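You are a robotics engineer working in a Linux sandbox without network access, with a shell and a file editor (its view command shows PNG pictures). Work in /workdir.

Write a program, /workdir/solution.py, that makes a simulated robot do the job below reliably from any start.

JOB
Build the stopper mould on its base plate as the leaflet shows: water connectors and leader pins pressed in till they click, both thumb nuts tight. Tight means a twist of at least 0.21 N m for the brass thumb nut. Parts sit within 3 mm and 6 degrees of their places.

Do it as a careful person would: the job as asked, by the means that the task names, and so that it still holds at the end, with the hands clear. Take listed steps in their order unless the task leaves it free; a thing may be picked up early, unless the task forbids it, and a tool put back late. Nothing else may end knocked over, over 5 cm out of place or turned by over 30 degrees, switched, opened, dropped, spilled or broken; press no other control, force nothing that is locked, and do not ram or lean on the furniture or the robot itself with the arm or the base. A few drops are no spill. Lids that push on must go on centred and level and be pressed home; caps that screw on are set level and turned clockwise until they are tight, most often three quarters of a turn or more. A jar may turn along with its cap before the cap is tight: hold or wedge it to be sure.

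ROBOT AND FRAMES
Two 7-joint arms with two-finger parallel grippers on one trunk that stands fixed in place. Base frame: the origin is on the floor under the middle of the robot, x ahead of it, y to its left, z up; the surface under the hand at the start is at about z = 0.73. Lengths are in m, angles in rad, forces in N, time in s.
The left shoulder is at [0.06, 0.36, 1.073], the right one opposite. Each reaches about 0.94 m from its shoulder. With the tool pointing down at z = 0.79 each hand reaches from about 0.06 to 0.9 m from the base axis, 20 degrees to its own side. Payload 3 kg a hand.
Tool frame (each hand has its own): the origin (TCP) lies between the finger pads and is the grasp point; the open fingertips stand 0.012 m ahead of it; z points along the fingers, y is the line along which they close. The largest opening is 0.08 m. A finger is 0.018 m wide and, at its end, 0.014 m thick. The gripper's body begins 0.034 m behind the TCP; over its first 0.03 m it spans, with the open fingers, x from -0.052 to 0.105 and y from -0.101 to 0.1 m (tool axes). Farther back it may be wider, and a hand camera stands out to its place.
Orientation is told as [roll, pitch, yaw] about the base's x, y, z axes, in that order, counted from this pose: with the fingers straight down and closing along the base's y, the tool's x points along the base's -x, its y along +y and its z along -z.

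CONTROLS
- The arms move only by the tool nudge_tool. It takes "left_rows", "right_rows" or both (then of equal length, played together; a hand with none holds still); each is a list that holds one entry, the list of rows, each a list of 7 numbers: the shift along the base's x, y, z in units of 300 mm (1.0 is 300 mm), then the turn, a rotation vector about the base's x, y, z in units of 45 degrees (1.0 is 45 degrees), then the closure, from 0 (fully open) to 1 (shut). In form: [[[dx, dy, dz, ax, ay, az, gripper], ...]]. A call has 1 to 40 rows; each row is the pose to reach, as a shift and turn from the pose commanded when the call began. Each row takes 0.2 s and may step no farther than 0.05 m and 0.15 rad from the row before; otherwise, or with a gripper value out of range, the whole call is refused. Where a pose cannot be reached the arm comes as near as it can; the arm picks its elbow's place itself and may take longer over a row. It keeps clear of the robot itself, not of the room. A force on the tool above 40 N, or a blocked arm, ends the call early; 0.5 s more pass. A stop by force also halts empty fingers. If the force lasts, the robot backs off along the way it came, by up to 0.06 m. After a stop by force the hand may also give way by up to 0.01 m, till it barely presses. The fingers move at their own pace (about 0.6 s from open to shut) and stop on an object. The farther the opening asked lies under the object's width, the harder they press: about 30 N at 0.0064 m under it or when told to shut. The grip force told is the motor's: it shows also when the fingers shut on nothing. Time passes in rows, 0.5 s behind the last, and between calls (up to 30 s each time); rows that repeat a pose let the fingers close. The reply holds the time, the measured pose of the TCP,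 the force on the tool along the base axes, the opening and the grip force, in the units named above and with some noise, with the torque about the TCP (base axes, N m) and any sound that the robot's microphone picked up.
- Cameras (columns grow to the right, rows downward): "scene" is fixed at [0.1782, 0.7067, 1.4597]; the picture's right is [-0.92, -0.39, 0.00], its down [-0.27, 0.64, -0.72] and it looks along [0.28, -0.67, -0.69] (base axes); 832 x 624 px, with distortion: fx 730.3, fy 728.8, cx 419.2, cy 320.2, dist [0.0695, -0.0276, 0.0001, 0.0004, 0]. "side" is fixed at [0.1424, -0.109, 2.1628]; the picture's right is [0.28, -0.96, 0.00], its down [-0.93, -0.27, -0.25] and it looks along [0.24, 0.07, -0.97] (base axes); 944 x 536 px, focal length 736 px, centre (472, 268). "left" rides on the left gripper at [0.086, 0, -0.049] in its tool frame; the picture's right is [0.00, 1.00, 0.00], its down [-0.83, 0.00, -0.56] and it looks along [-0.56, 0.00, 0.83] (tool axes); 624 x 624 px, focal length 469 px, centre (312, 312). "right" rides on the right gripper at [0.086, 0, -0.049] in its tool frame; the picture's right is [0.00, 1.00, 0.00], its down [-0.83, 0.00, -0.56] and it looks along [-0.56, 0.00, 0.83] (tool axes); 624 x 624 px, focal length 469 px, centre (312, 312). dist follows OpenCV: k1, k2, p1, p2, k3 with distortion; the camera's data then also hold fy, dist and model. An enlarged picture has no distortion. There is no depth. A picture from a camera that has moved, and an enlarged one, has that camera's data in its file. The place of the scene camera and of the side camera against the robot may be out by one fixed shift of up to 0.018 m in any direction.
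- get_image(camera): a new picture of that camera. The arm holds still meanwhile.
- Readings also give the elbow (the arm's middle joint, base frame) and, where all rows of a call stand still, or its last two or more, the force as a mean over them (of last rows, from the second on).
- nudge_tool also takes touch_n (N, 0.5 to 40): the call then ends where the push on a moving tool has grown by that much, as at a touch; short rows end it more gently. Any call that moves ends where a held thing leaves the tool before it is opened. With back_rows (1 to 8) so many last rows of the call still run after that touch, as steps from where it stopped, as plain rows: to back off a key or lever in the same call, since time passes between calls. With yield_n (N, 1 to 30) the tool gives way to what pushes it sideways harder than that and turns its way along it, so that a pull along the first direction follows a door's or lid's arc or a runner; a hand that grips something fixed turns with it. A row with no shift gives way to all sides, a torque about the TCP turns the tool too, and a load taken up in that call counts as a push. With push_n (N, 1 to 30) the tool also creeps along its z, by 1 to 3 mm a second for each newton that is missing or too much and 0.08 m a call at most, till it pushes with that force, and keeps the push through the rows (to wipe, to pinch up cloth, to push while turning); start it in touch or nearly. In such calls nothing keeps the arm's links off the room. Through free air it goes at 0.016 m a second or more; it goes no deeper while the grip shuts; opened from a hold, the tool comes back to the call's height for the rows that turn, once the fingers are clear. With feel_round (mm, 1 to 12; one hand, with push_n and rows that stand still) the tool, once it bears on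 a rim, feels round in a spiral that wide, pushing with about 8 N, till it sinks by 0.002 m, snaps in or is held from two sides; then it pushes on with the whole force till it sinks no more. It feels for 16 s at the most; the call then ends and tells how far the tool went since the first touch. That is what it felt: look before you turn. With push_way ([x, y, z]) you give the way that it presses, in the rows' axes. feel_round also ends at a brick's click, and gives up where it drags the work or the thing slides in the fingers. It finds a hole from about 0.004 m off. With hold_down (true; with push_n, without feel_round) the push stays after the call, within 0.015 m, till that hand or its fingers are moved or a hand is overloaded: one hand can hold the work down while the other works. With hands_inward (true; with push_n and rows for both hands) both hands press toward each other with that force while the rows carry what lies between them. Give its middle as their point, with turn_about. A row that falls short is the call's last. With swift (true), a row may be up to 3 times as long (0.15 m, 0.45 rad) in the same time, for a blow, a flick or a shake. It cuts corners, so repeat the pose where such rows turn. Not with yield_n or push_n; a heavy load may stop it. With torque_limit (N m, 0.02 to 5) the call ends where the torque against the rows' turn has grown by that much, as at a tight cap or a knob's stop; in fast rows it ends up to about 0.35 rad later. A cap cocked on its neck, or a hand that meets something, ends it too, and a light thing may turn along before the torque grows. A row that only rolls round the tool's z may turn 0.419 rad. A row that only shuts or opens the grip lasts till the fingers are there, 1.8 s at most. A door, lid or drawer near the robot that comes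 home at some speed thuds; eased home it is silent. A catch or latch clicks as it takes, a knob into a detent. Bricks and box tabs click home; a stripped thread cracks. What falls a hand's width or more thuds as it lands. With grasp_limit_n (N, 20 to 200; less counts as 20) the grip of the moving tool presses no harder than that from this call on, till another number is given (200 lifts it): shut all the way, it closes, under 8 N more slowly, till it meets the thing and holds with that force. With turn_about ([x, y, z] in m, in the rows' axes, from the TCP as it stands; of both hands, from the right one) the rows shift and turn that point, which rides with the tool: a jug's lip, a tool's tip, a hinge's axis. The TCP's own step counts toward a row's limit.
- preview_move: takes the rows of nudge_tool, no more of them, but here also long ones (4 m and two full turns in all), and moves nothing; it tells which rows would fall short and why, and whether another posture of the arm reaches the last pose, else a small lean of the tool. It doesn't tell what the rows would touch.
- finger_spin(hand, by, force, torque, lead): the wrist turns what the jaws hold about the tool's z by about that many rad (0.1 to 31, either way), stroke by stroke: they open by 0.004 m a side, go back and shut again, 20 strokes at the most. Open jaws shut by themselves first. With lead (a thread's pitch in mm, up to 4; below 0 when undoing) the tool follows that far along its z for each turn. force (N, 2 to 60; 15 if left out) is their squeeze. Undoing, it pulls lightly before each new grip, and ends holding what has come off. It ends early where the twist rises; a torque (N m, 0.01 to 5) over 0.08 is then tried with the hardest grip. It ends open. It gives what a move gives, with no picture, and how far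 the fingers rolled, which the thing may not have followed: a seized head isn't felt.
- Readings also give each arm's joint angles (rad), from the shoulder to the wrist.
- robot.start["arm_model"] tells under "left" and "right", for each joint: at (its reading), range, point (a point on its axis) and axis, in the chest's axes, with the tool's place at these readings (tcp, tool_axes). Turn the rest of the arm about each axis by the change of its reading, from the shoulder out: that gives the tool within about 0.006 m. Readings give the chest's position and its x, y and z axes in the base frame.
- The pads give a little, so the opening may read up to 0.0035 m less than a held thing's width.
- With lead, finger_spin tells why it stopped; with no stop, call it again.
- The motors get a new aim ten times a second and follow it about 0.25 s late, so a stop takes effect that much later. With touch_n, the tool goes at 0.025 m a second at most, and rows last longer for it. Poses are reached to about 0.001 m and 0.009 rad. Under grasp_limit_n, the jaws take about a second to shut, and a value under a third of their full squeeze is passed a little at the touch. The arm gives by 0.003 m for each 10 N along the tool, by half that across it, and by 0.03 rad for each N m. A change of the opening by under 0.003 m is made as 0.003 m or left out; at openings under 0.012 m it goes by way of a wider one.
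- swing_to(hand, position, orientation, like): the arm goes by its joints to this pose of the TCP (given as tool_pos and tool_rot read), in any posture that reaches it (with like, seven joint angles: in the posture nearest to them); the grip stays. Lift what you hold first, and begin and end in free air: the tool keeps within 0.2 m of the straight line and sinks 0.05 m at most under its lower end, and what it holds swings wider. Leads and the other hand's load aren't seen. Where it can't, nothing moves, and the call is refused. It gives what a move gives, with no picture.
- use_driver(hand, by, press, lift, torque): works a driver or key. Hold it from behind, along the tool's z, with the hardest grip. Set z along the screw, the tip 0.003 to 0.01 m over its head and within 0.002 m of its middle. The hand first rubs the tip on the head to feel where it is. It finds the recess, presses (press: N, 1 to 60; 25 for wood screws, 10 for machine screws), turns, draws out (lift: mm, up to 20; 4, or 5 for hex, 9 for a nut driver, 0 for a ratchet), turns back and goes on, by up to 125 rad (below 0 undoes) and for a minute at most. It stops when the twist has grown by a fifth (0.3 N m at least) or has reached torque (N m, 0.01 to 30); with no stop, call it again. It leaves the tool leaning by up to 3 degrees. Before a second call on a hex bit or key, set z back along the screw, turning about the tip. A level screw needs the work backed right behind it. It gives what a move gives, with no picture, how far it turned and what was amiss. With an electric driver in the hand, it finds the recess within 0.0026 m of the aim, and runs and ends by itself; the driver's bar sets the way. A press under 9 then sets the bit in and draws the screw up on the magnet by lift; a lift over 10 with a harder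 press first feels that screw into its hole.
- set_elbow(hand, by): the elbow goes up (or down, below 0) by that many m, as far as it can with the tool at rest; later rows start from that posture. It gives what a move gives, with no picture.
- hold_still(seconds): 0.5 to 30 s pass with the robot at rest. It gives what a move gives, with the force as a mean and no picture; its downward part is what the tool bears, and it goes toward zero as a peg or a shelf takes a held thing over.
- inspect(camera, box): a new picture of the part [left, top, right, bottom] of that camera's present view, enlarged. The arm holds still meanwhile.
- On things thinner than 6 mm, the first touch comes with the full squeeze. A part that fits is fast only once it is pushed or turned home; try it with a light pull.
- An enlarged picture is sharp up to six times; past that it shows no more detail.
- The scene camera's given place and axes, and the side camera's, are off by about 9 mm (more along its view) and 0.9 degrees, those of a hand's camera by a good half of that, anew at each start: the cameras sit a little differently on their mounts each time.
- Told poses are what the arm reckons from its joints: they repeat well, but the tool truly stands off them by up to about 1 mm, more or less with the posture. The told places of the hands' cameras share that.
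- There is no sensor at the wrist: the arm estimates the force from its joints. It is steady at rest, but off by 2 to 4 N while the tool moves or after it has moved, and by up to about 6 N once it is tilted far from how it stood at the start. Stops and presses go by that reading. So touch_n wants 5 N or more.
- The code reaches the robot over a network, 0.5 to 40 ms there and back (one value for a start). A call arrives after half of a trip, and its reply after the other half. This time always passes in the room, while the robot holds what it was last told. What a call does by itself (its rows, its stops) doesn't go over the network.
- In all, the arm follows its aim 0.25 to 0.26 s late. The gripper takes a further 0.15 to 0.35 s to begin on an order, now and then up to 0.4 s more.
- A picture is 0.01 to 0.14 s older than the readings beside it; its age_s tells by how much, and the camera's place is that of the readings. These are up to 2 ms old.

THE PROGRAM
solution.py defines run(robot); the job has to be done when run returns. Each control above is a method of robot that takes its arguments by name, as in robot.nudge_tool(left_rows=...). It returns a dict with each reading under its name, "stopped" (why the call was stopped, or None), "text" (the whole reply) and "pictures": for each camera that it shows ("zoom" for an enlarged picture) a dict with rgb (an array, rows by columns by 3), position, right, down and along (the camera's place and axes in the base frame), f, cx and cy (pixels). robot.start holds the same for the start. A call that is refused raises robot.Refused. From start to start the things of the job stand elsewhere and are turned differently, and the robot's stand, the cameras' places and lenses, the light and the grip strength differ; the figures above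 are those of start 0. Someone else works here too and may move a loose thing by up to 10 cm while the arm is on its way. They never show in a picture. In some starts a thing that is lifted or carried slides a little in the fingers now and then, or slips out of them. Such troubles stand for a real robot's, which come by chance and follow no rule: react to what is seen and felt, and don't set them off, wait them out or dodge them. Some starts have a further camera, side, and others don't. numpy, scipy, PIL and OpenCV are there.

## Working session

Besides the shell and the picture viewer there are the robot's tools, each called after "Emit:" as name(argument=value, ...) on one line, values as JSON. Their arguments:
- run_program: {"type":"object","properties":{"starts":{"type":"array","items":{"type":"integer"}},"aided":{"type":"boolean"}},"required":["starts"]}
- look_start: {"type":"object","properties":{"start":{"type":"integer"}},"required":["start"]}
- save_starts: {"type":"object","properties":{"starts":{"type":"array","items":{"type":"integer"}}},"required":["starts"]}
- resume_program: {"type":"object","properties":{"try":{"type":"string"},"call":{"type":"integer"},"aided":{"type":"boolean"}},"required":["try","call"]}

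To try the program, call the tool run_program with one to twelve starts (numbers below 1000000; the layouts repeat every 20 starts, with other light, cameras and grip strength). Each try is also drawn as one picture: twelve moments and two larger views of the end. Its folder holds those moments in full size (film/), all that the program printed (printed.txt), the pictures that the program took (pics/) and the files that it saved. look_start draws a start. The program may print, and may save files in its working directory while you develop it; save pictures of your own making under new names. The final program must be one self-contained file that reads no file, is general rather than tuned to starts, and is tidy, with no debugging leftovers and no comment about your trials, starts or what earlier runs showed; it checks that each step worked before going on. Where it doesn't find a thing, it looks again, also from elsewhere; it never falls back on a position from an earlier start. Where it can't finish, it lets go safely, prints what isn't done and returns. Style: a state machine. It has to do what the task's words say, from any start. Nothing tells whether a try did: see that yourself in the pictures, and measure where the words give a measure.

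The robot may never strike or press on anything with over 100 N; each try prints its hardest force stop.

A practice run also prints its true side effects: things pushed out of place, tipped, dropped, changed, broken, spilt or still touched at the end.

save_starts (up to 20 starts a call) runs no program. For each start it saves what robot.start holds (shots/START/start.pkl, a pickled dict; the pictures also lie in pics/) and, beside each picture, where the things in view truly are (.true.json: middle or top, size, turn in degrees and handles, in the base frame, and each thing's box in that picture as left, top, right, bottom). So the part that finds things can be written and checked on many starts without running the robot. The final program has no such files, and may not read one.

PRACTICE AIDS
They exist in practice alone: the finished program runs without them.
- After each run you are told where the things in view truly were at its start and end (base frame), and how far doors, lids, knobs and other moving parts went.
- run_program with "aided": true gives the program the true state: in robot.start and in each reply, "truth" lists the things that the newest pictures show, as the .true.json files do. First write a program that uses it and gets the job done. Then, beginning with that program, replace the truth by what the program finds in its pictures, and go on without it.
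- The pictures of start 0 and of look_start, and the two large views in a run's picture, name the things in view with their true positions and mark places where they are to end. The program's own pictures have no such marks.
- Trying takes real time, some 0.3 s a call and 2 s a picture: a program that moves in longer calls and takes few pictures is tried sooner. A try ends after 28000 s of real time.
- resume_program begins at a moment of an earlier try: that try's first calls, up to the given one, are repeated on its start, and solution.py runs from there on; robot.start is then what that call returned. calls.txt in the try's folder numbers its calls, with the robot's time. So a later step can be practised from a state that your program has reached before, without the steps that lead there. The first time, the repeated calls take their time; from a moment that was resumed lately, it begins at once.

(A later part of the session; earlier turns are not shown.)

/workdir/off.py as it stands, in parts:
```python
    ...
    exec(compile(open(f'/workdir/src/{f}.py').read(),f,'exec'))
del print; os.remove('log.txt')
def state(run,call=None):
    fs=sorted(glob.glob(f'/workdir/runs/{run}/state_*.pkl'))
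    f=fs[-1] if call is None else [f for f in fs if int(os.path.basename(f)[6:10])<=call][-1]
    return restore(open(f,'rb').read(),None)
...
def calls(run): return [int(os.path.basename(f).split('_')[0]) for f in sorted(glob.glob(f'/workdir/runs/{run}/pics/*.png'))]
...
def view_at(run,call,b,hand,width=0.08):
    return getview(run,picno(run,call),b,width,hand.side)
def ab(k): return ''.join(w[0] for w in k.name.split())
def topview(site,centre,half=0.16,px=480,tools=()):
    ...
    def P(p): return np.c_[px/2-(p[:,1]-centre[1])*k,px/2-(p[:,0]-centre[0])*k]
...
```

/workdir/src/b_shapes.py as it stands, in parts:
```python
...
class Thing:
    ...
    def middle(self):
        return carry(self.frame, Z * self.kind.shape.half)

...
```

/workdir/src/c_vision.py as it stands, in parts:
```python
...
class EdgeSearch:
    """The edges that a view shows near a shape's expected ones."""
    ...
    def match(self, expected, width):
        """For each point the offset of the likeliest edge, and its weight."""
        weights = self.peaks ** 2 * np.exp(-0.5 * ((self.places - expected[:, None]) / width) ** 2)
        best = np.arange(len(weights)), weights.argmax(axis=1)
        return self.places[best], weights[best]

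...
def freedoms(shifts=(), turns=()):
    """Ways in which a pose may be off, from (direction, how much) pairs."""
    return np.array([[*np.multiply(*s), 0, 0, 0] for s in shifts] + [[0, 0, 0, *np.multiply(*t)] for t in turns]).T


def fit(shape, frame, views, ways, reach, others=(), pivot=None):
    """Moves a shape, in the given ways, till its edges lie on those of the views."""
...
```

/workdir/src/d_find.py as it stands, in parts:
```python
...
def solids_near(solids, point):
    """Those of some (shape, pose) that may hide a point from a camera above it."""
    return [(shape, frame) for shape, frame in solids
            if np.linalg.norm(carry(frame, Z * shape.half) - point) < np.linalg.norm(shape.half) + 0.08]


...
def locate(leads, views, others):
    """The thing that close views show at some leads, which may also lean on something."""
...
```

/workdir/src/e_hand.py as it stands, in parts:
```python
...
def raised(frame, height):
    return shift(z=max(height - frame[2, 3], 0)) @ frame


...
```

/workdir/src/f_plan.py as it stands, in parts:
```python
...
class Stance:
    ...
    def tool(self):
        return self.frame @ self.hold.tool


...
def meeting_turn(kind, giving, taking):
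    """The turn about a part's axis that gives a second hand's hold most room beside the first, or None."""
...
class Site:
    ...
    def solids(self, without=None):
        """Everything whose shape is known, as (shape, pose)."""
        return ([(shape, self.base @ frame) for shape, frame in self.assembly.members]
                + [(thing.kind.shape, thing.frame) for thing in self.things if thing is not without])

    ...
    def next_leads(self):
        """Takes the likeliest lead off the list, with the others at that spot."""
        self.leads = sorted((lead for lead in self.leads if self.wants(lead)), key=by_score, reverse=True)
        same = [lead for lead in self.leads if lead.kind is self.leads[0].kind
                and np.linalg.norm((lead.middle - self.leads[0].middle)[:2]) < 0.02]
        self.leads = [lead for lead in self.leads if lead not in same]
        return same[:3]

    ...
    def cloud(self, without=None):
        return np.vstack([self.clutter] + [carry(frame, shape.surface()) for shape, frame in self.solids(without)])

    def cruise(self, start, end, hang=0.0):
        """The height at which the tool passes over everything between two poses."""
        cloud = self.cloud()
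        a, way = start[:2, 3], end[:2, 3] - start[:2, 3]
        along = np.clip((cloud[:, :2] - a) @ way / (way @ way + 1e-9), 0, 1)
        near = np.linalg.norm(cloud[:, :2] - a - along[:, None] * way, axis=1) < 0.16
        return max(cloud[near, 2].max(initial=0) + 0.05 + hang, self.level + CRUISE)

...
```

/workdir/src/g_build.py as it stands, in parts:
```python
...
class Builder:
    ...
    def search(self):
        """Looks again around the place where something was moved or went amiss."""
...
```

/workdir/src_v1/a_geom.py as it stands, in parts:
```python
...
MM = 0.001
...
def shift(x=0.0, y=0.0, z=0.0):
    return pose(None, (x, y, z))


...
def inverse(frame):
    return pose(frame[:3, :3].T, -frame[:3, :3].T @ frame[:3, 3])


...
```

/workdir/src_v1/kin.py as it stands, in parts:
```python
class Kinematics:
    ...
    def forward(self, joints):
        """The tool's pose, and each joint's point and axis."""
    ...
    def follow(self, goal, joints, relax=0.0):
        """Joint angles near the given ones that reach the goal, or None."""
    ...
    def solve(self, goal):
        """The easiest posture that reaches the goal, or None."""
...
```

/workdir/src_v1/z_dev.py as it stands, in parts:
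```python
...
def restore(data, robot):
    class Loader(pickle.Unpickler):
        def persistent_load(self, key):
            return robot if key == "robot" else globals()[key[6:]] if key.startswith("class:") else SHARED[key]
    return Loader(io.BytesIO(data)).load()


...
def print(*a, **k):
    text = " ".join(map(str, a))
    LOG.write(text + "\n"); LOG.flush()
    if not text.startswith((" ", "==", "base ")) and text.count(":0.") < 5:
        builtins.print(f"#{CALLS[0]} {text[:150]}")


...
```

View /workdir/v/m1.png

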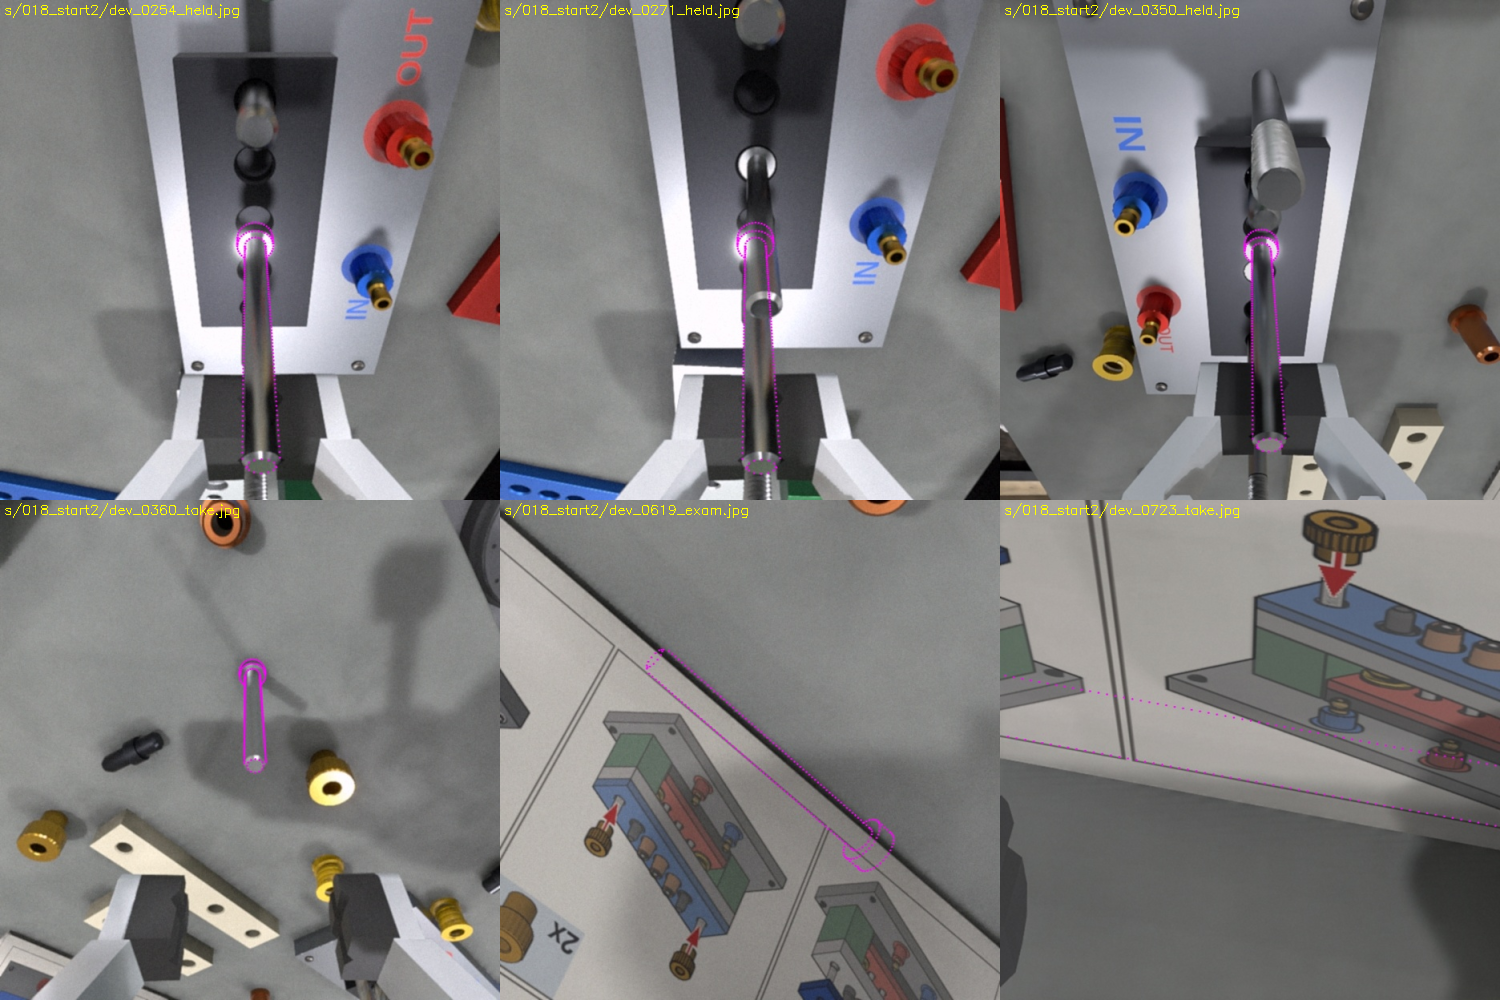

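```bash
cd /workdir && cat > t.py <<'EOF'
exec(open('off.py').read())
b=state('018_start2',720); st=b.taking; h=st.hand
print(st.tool.round(3), st.posture)
j=h.arm.follow(shift(z=0.7934-st.tool[2,3])@st.tool,st.posture); T,P,A=h.arm.forward(j); print(P.round(3),A.round(2))
cl=b.site.cloud()
for i in range(2,6):
    a,w=P[i],P[i+1]-P[i]; t=np.clip((cl-a)@w/(w@w+1e-9),0,1); d=np.linalg.norm(cl-a-t[:,None]*w,axis=1); print(i,d.min(),cl[d.argmin()],t[d.argmin()])
cv2.imwrite('v/m1.png',np.hstack([topview(b.site,np.array([0.62,0.0]),0.5,600,[(st.tool,0.05)]),cv2.resize(cv2.imread(sorted(glob.glob('runs/018_start2/film/*'))[-3]),(800,600))]))
print(sorted(os.listdir('runs/018_start2/film')))
EOF
python3 t.py
```

```text
[[ 0.69  0.24  0.69  0.77]
 [ 0.17 -0.97  0.17 -0.01]
 [ 0.71  0.   -0.71  0.74]
 [ 0.    0.    0.    1.  ]] [ 0.67  1.16 -0.24  1.25 -1.06  0.41 -1.34]
[[ 0.06  0.36  1.07]
 [ 0.06  0.36  1.07]
 [ 0.27  0.19  1.23]
 [ 0.32  0.18  1.16]
 [ 0.62  0.04  0.95]
 [ 0.62  0.04  0.95]
 [ 0.7  -0.02  0.86]] [[ 0.    0.   -1.  ]
 [ 0.62  0.79  0.  ]
 [-0.68  0.53 -0.5 ]
 [ 0.51  0.84  0.19]
 [-0.67  0.25  0.7 ]
 [ 0.72 -0.01  0.69]
 [-0.69 -0.17  0.71]]
2 0.4046326842533175 [0.56 0.1  0.85] 1.0
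3 0.12441005268948016 [0.56 0.04 0.84] 1.0
4 0.12441005268948016 [0.56 0.04 0.84] 0.0
5 0.11746684486975348 [0.56 0.01 0.84] 0.38827136417755737
['00_0s.png', '01_43s.png', '02_109s.png', '03_161s.png', '04_224s.png', '05_315s.png', '06_486s.png', '07_679s.png', '08_901s.png', '09_1056s.png', '10_1236s.png', '11_1424s.png']
```

View /workdir/v/m1.png

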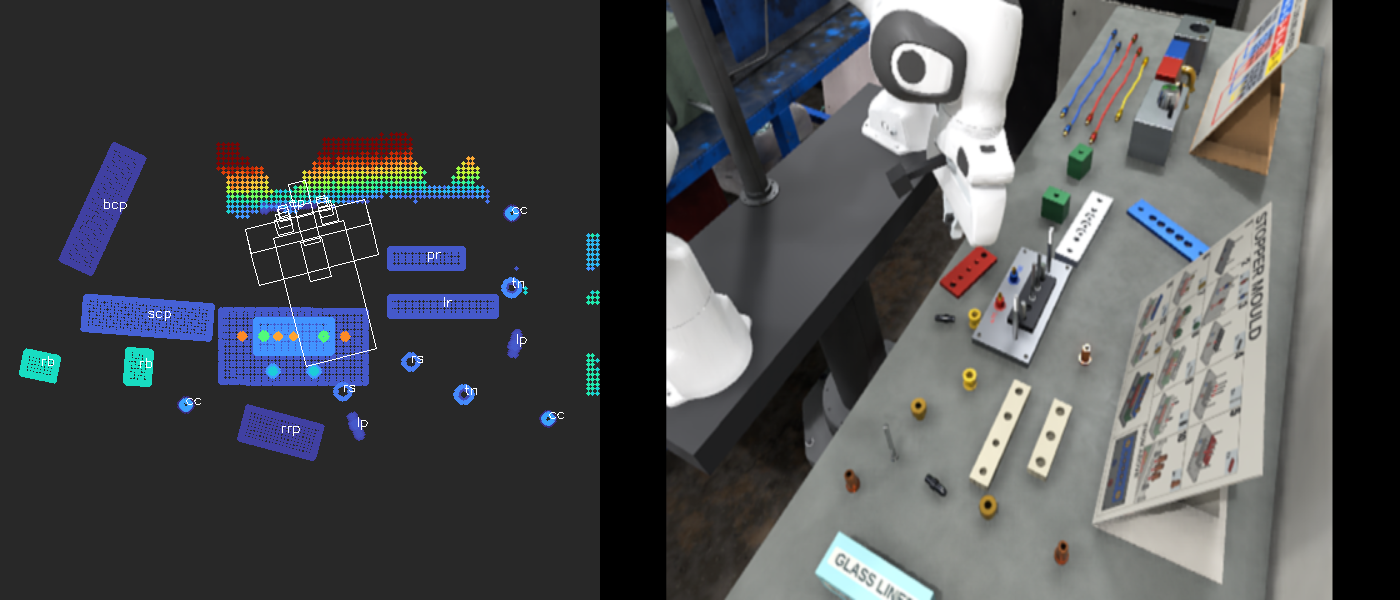

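```bash
cd /workdir && cat > t.py <<'EOF'
exec(open('off.py').read())
b=state('018_start0',227); g=b.carrier; hold=b.placing.hold
turn = meeting_turn(b.thing.kind, b.taking.hold, hold)
meeting = b.planner.meeting(g, inverse(b.held), b.placing.hand, turn @ hold.tool)
goal=meeting@inverse(b.held); goal=raised(goal,b.site.cruise(g.aim,goal,b.hang)); q=g.arm.solve(goal)
print(g.joints,q,g.arm.low,g.arm.high,sep='\n'); print(goal.round(2))
for t in np.linspace(0,1,7): print(g.arm.forward(g.joints+(q-g.joints)*t)[0][:3,3])
EOF
python3 t.py; python3 - <<'EOF'
import glob,re,collections
D=collections.defaultdict(list)
for f in glob.glob('/workdir/runs/01[78]_start*/log.txt'):
    k=None
    for l in open(f):
        m=re.match(r'== #\d+ take \d+ (.*) \w+>',l)
        if m: k=m[1]
        m=re.search(r'#\d+ (held|check|take): score ([-\d.]+)',l)
        if m: D[m[1],k].append(float(m[2]))
for k in sorted(D): v=sorted(D[k]); print(k,v[:4],v[len(v)//2],len(v))
EOF
```

```text
[ 0.48 -0.1  -0.39  2.6  -0.06  0.64  2.06]
[ 0.38  0.17  0.06  2.17  1.06  1.32 -1.36]
[-2.86 -1.73 -2.86  0.1  -2.86 -0.58 -3.65]
[2.86 1.73 2.86 3.04 2.86 3.12 2.08]
[[-0.5  -0.71 -0.5   0.45]
 [-0.71 -0.    0.71  0.  ]
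 [-0.5   0.71 -0.5   1.01]
 [ 0.    0.    0.    1.  ]]
[ 0.49 -0.31  0.93]
[ 0.49 -0.28  0.93]
[ 0.49 -0.23  0.93]
[ 0.48 -0.18  0.94]
[ 0.47 -0.12  0.96]
[ 0.46 -0.06  0.98]
[ 0.45 -0.    1.01]
('check', 'black ejector plate') [0.84, 0.86, 0.9, 0.91] 0.9 5
('check', 'blue clamp plate') [0.96, 0.97] 0.97 2
('check', 'blue connector') [0.81, 0.85, 0.89, 0.9] 0.9 7
('check', 'copper core') [0.88, 0.88, 0.88, 0.88] 0.89 9
('check', 'ejector pin') [0.56, 0.59, 0.62, 0.68] 0.74 16
('check', 'leader pin') [0.71, 0.72, 0.76, 0.77] 0.77 6
('check', 'red connector') [0.78, 0.79, 0.82, 0.9] 0.9 6
('check', 'red retainer plate') [0.95, 0.96, 0.96, 0.97] 0.96 4
('check', 'return spring') [0.75, 0.77, 0.78, 0.8] 0.81 8
('check', 'riser block') [0.78, 0.86, 0.87, 0.89] 0.94 8
('check', 'silver core plate') [0.87, 0.91, 0.93] 0.91 3
('check', 'thumb nut') [0.8, 0.82, 0.86, 0.89] 0.89 8
('held', 'black ejector plate') [0.55, 0.55, 0.59, 0.67] 0.67 6
('held', 'blue clamp plate') [0.79, 0.96] 0.96 2
('held', 'blue connector') [0.61, 0.67, 0.67, 0.69] 0.74 14
('held', 'copper core') [0.64, 0.64, 0.69, 0.74] 0.75 10
('held', 'ejector pin') [0.35, 0.36, 0.37, 0.39] 0.54 18
('held', 'leader pin') [0.4, 0.42, 0.53, 0.53] 0.57 12
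('held', 'red connector') [0.57, 0.61, 0.64, 0.67] 0.72 12
('held', 'red retainer plate') [0.84, 0.85, 0.89, 0.9] 0.89 5
('held', 'return spring') [0.52, 0.56, 0.61, 0.61] 0.64 8
('held', 'riser block') [0.6, 0.77, 0.81, 0.84] 0.85 9
('held', 'silver core plate') [0.75, 0.79, 0.84] 0.79 3
('held', 'thumb nut') [0.85, 0.86, 0.88, 0.89] 0.88 4
('take', 'black ejector plate') [0.17, 0.37, 0.37, 0.37] 0.38 14
('take', 'blue clamp plate') [0.96, 0.97] 0.97 2
('take', 'blue connector') [0.43, 0.79, 0.8, 0.85] 0.88 14
('take', 'copper core') [0.72, 0.75, 0.77, 0.82] 0.86 12
('take', 'ejector pin') [0.54, 0.57, 0.65, 0.65] 0.73 26
('take', 'leader pin') [0.53, 0.53, 0.62, 0.65] 0.68 11
('take', 'red connector') [0.02, 0.03, 0.04, 0.04] 0.85 24
('take', 'red retainer plate') [0.95, 0.96, 0.96, 0.97] 0.96 4
('take', 'return spring') [0.77, 0.83, 0.86, 0.87] 0.88 8
('take', 'riser block') [0.93, 0.94, 0.94, 0.96] 0.96 9
('take', 'silver core plate') [0.92, 0.93, 0.93] 0.93 3
('take', 'thumb nut') [0.86, 0.91, 0.94, 0.95] 0.94 4
```

```bash
cd /workdir && cat > exams.py <<'EOF'
# collects the examinations of a run: (call, leads, views, others, thing)
exec(open('off.py').read())
import re
def exams(run):
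    ins=[int(l.split()[0]) for l in open(f'/workdir/runs/{run}/calls.txt') if l.split()[-1]=='inspect']
    log=[(int(m[1]),m[2],float(m[3]),float(m[4])) for m in re.finditer(r'#(\d+) exam: (.*) lead ([\d.]+) score ([\d.]+)',open(f'/workdir/runs/{run}/log.txt').read())]
    fs=sorted(glob.glob(f'/workdir/runs/{run}/state_*.pkl'))
    for i,f in enumerate(fs):
        if not f.endswith('_examine.pkl'): continue
        b=restore(open(f,'rb').read(),None); c=int(os.path.basename(f)[6:10]); end=int(os.path.basename(fs[i+1])[6:10]) if i+1<len(fs) else 1e9
        mine=[e for e in log if c<e[0]<=end]
        while mine and (L:=b.site.next_leads()):
            e=mine[0]
            if L[0].kind.name!=e[1] or abs(L[0].score-e[2])>0.006: continue
            mine.pop(0); hand=b.hands[int(L[0].middle[1] < min(b.site.base[1, 3], 0.1))]
            V=[view_at(run,k,b,hand) for k in ins if c<k<=e[0]]; c=e[0]
            O=solids_near(b.site.solids(),L[0].middle)
            yield e,L,V,O
EOF
cat > t.py <<'EOF'
exec(open('exams.py').read())
def bal(t,V,O,p):
    n=d=0
    for v in V:
        own=fit(t.kind.shape,t.frame,[v],freedoms([(X,0.5*MM),(Y,0.5*MM)]),1.5*MM,O)
        s=EdgeSearch(v,t.kind.shape,own,1.2*MM,O)
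        if not len(s.points): continue
        w=np.minimum(s.match(np.zeros(len(s.points)),max(0.6*MM*s.scale,0.8))[1]/0.5,1)
        b=(np.abs(s.normals@s.normals.T)>0.97).sum(1)**-float(p); n+=w@b/b.sum()*len(b); d+=len(b)
    return n/max(d,1)
for e,L,V,O in exams(sys.argv[1]):
    t=locate(L,V,O)
    print(e[0],ab(t.kind),f'{t.score:.2f} |',*[f'{bal(t,V,O,p):.2f}' for p in (0,0.5,1)],end='  ;  ',flush=True)
EOF
export OMP_NUM_THREADS=1 OPENBLAS_NUM_THREADS=1; (timeout 550 python3 t.py 018_start2 > /tmp/o0 2>&1 & python3 t.py 018_start14 > /tmp/o1 2>&1; wait); cat /tmp/o0; echo; cat /tmp/o1
```

```text
Traceback (most recent call last):
  File "/workdir/t.py", line 1, in <module>
    exec(open('exams.py').read())
    ~~~~^^^^^^^^^^^^^^^^^^^^^^^^^
  File "<string>", line 2, in <module>
  File "<string>", line 4, in <module>
FileNotFoundError: [Errno 2] No such file or directory: 'log.txt'

65 rs 0.95 | 0.97 0.97 0.97  ;  69 tn 0.95 | 0.99 0.99 0.99  ;  74 tn 0.93 | 0.97 0.98 0.98  ;  78 rs 0.92 | 0.93 0.93 0.93  ;  82 cc 0.82 | 0.84 0.82 0.80  ;  86 bc 0.83 | 0.86 0.83 0.80  ;  90 cc 0.84 | 0.86 0.84 0.82  ;  94 cc 0.83 | 0.85 0.83 0.82  ;  98 rc 0.79 | 0.82 0.78 0.73  ;  102 lp 0.73 | 0.75 0.73 0.71  ;  106 lp 0.62 | 0.64 0.62 0.62  ;  111 lp 0.07 | 0.18 0.18 0.17  ;  172 rc 0.83 | 0.85 0.83 0.79  ;  455 lp 0.62 | 0.64 0.64 0.64  ;  459 lp 0.00 | 0.08 0.08 0.09  ;  483 lp 0.70 | 0.72 0.71 0.71  ;  487 lp 0.00 | 0.08 0.09 0.09  ;  579 cc 0.83 | 0.85 0.83 0.81  ;  
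```

```bash
cd /workdir && sed -i "s|^del print; os.remove('log.txt')|del print|" off.py && export OMP_NUM_THREADS=1 OPENBLAS_NUM_THREADS=1; timeout 550 python3 t.py 018_start2
```

```text
66 tn 0.95 | 0.99 0.99 0.99  ;  70 cc 0.88 | 0.90 0.89 0.87  ;  74 tn 0.94 | 0.98 0.98 0.99  ;  78 rs 0.95 | 0.96 0.97 0.97  ;  82 rs 0.94 | 0.96 0.96 0.96  ;  86 cc 0.88 | 0.90 0.89 0.87  ;  90 cc 0.90 | 0.92 0.90 0.89  ;  94 rc 0.81 | 0.84 0.81 0.78  ;  98 bc 0.86 | 0.88 0.83 0.73  ;  102 lp 0.67 | 0.69 0.66 0.64  ;  106 lp 0.76 | 0.79 0.76 0.73  ;  111 lp 0.36 | 0.38 0.34 0.32  ;  136 bc 0.88 | 0.91 0.85 0.74  ;  188 rc 0.84 | 0.86 0.82 0.77  ;  326 lp 0.67 | 0.69 0.67 0.65  ;  330 lp 0.08 | 0.15 0.16 0.17  ;  334 lp 0.02 | 0.04 0.05 0.06  ;  338 lp 0.14 | 0.28 0.24 0.17  ;  372 ep 0.36 | 0.36 0.27 0.18  ;  376 ep 0.37 | 0.38 0.30 0.21  ;  380 ep 0.47 | 0.48 0.40 0.31  ;  384 ep 0.36 | 0.37 0.27 0.17  ;  388 lp 0.67 | 0.69 0.66 0.64  ;  392 lp 0.14 | 0.18 0.16 0.15  ;  396 lp 0.09 | 0.15 0.17 0.18  ;  434 ep 0.43 | 0.44 0.35 0.27  ;  439 ep 0.44 | 0.45 0.32 0.21  ;  443 ep 0.37 | 0.38 0.28 0.18  ;  447 ep 0.40 | 0.41 0.30 0.18  ;  460 ep 0.36 | 0.37 0.26 0.16  ;  464 ep 0.36 | 0.37 0.30 0.23  ;  468 ep 0.36 | 0.37 0.26 0.15  ;  472 ep 0.36 | 0.37 0.28 0.19  ;  476 ep 0.44 | 0.45 0.39 0.31  ;  480 lp 0.69 | 0.71 0.69 0.67  ;  484 lp 0.03 | 0.06 0.07 0.08  ;  488 lp 0.05 | 0.25 0.24 0.22  ;  492 lp 0.07 | 0.15 0.16 0.18  ;  529 ep 0.49 | 0.50 0.38 0.27  ;  534 ep 0.45 | 0.46 0.36 0.25  ;  538 ep 0.41 | 0.41 0.32 0.23  ;  542 ep 0.39 | 0.40 0.33 0.27  ;  547 ep 0.44 | 0.45 0.33 0.22  ;  560 ep 0.48 | 0.49 0.40 0.30  ;  564 ep 0.32 | 0.33 0.21 0.10  ;  568 ep 0.38 | 0.38 0.30 0.23  ;  572 ep 0.36 | 0.37 0.27 0.17  ;  576 ep 0.37 | 0.38 0.28 0.18  ;  580 ep 0.28 | 0.29 0.25 0.25  ;  584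 lp 0.69 | 0.71 0.68 0.67  ;  588 lp 0.10 | 0.28 0.26 0.23  ;  592 lp 0.14 | 0.17 0.14 0.12  ;  596 lp 0.09 | 0.13 0.13 0.13  ;  615 ep 0.41 | 0.42 0.37 0.32  ;  619 ep 0.63 | 0.65 0.43 0.24  ;  621 ep 0.12 | 0.12 0.12 0.14  ;  625 ep 0.45 | 0.46 0.40 0.32  ;  629 ep 0.18 | 0.19 0.21 0.21  ;  633 ep 0.46 | 0.47 0.38 0.28  ;  637 ep 0.24 | 0.24 0.18 0.13  ;  677 ep 0.50 | 0.52 0.39 0.30  ;  681 ep 0.20 | 0.20 0.19 0.19  ;  686 ep 0.42 | 0.43 0.36 0.29  ;  691 ep 0.33 | 0.34 0.28 0.23  ;  695 ep 0.33 | 0.34 0.32 0.30  ;  699 ep 0.29 | 0.30 0.28 0.25  ;  703 ep 0.43 | 0.44 0.48 0.52  ;  705 ep 0.22 | 0.23 0.20 0.16  ;  734 ep 0.46 | 0.47 0.41 0.36  ;  738 ep 0.35 | 0.36 0.31 0.21  ;  742 ep 0.27 | 0.28 0.24 0.22  ;  745 ep 0.39 | 0.40 0.40 0.39  ;  749 ep 0.39 | 0.40 0.31 0.21  ;  753 ep 0.30 | 0.30 0.25 0.20  ;  758 ep 0.12 | 0.12 0.17 0.22  ;  762 ep 0.17 | 0.18 0.20 0.22  ;  767 ep 0.19 | 0.19 0.18 0.19  ;  776 ep 0.27 | 0.28 0.22 0.15  ;  780 ep 0.26 | 0.27 0.25 0.21  ;  784 ep 0.17 | 0.17 0.22 0.26  ;  788 ep 0.46 | 0.47 0.47 0.48  ;  793 ep 0.32 | 0.33 0.32 0.22  ;  798 ep 0.61 | 0.64 0.46 0.29  ;  802 ep 0.57 | 0.60 0.41 0.24  ;  805 ep 0.30 | 0.30 0.40 0.46  ;  807 ep 0.21 | 0.22 0.16 0.12  ;  809 ep 0.25 | 0.25 0.33 0.38  ;  
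```

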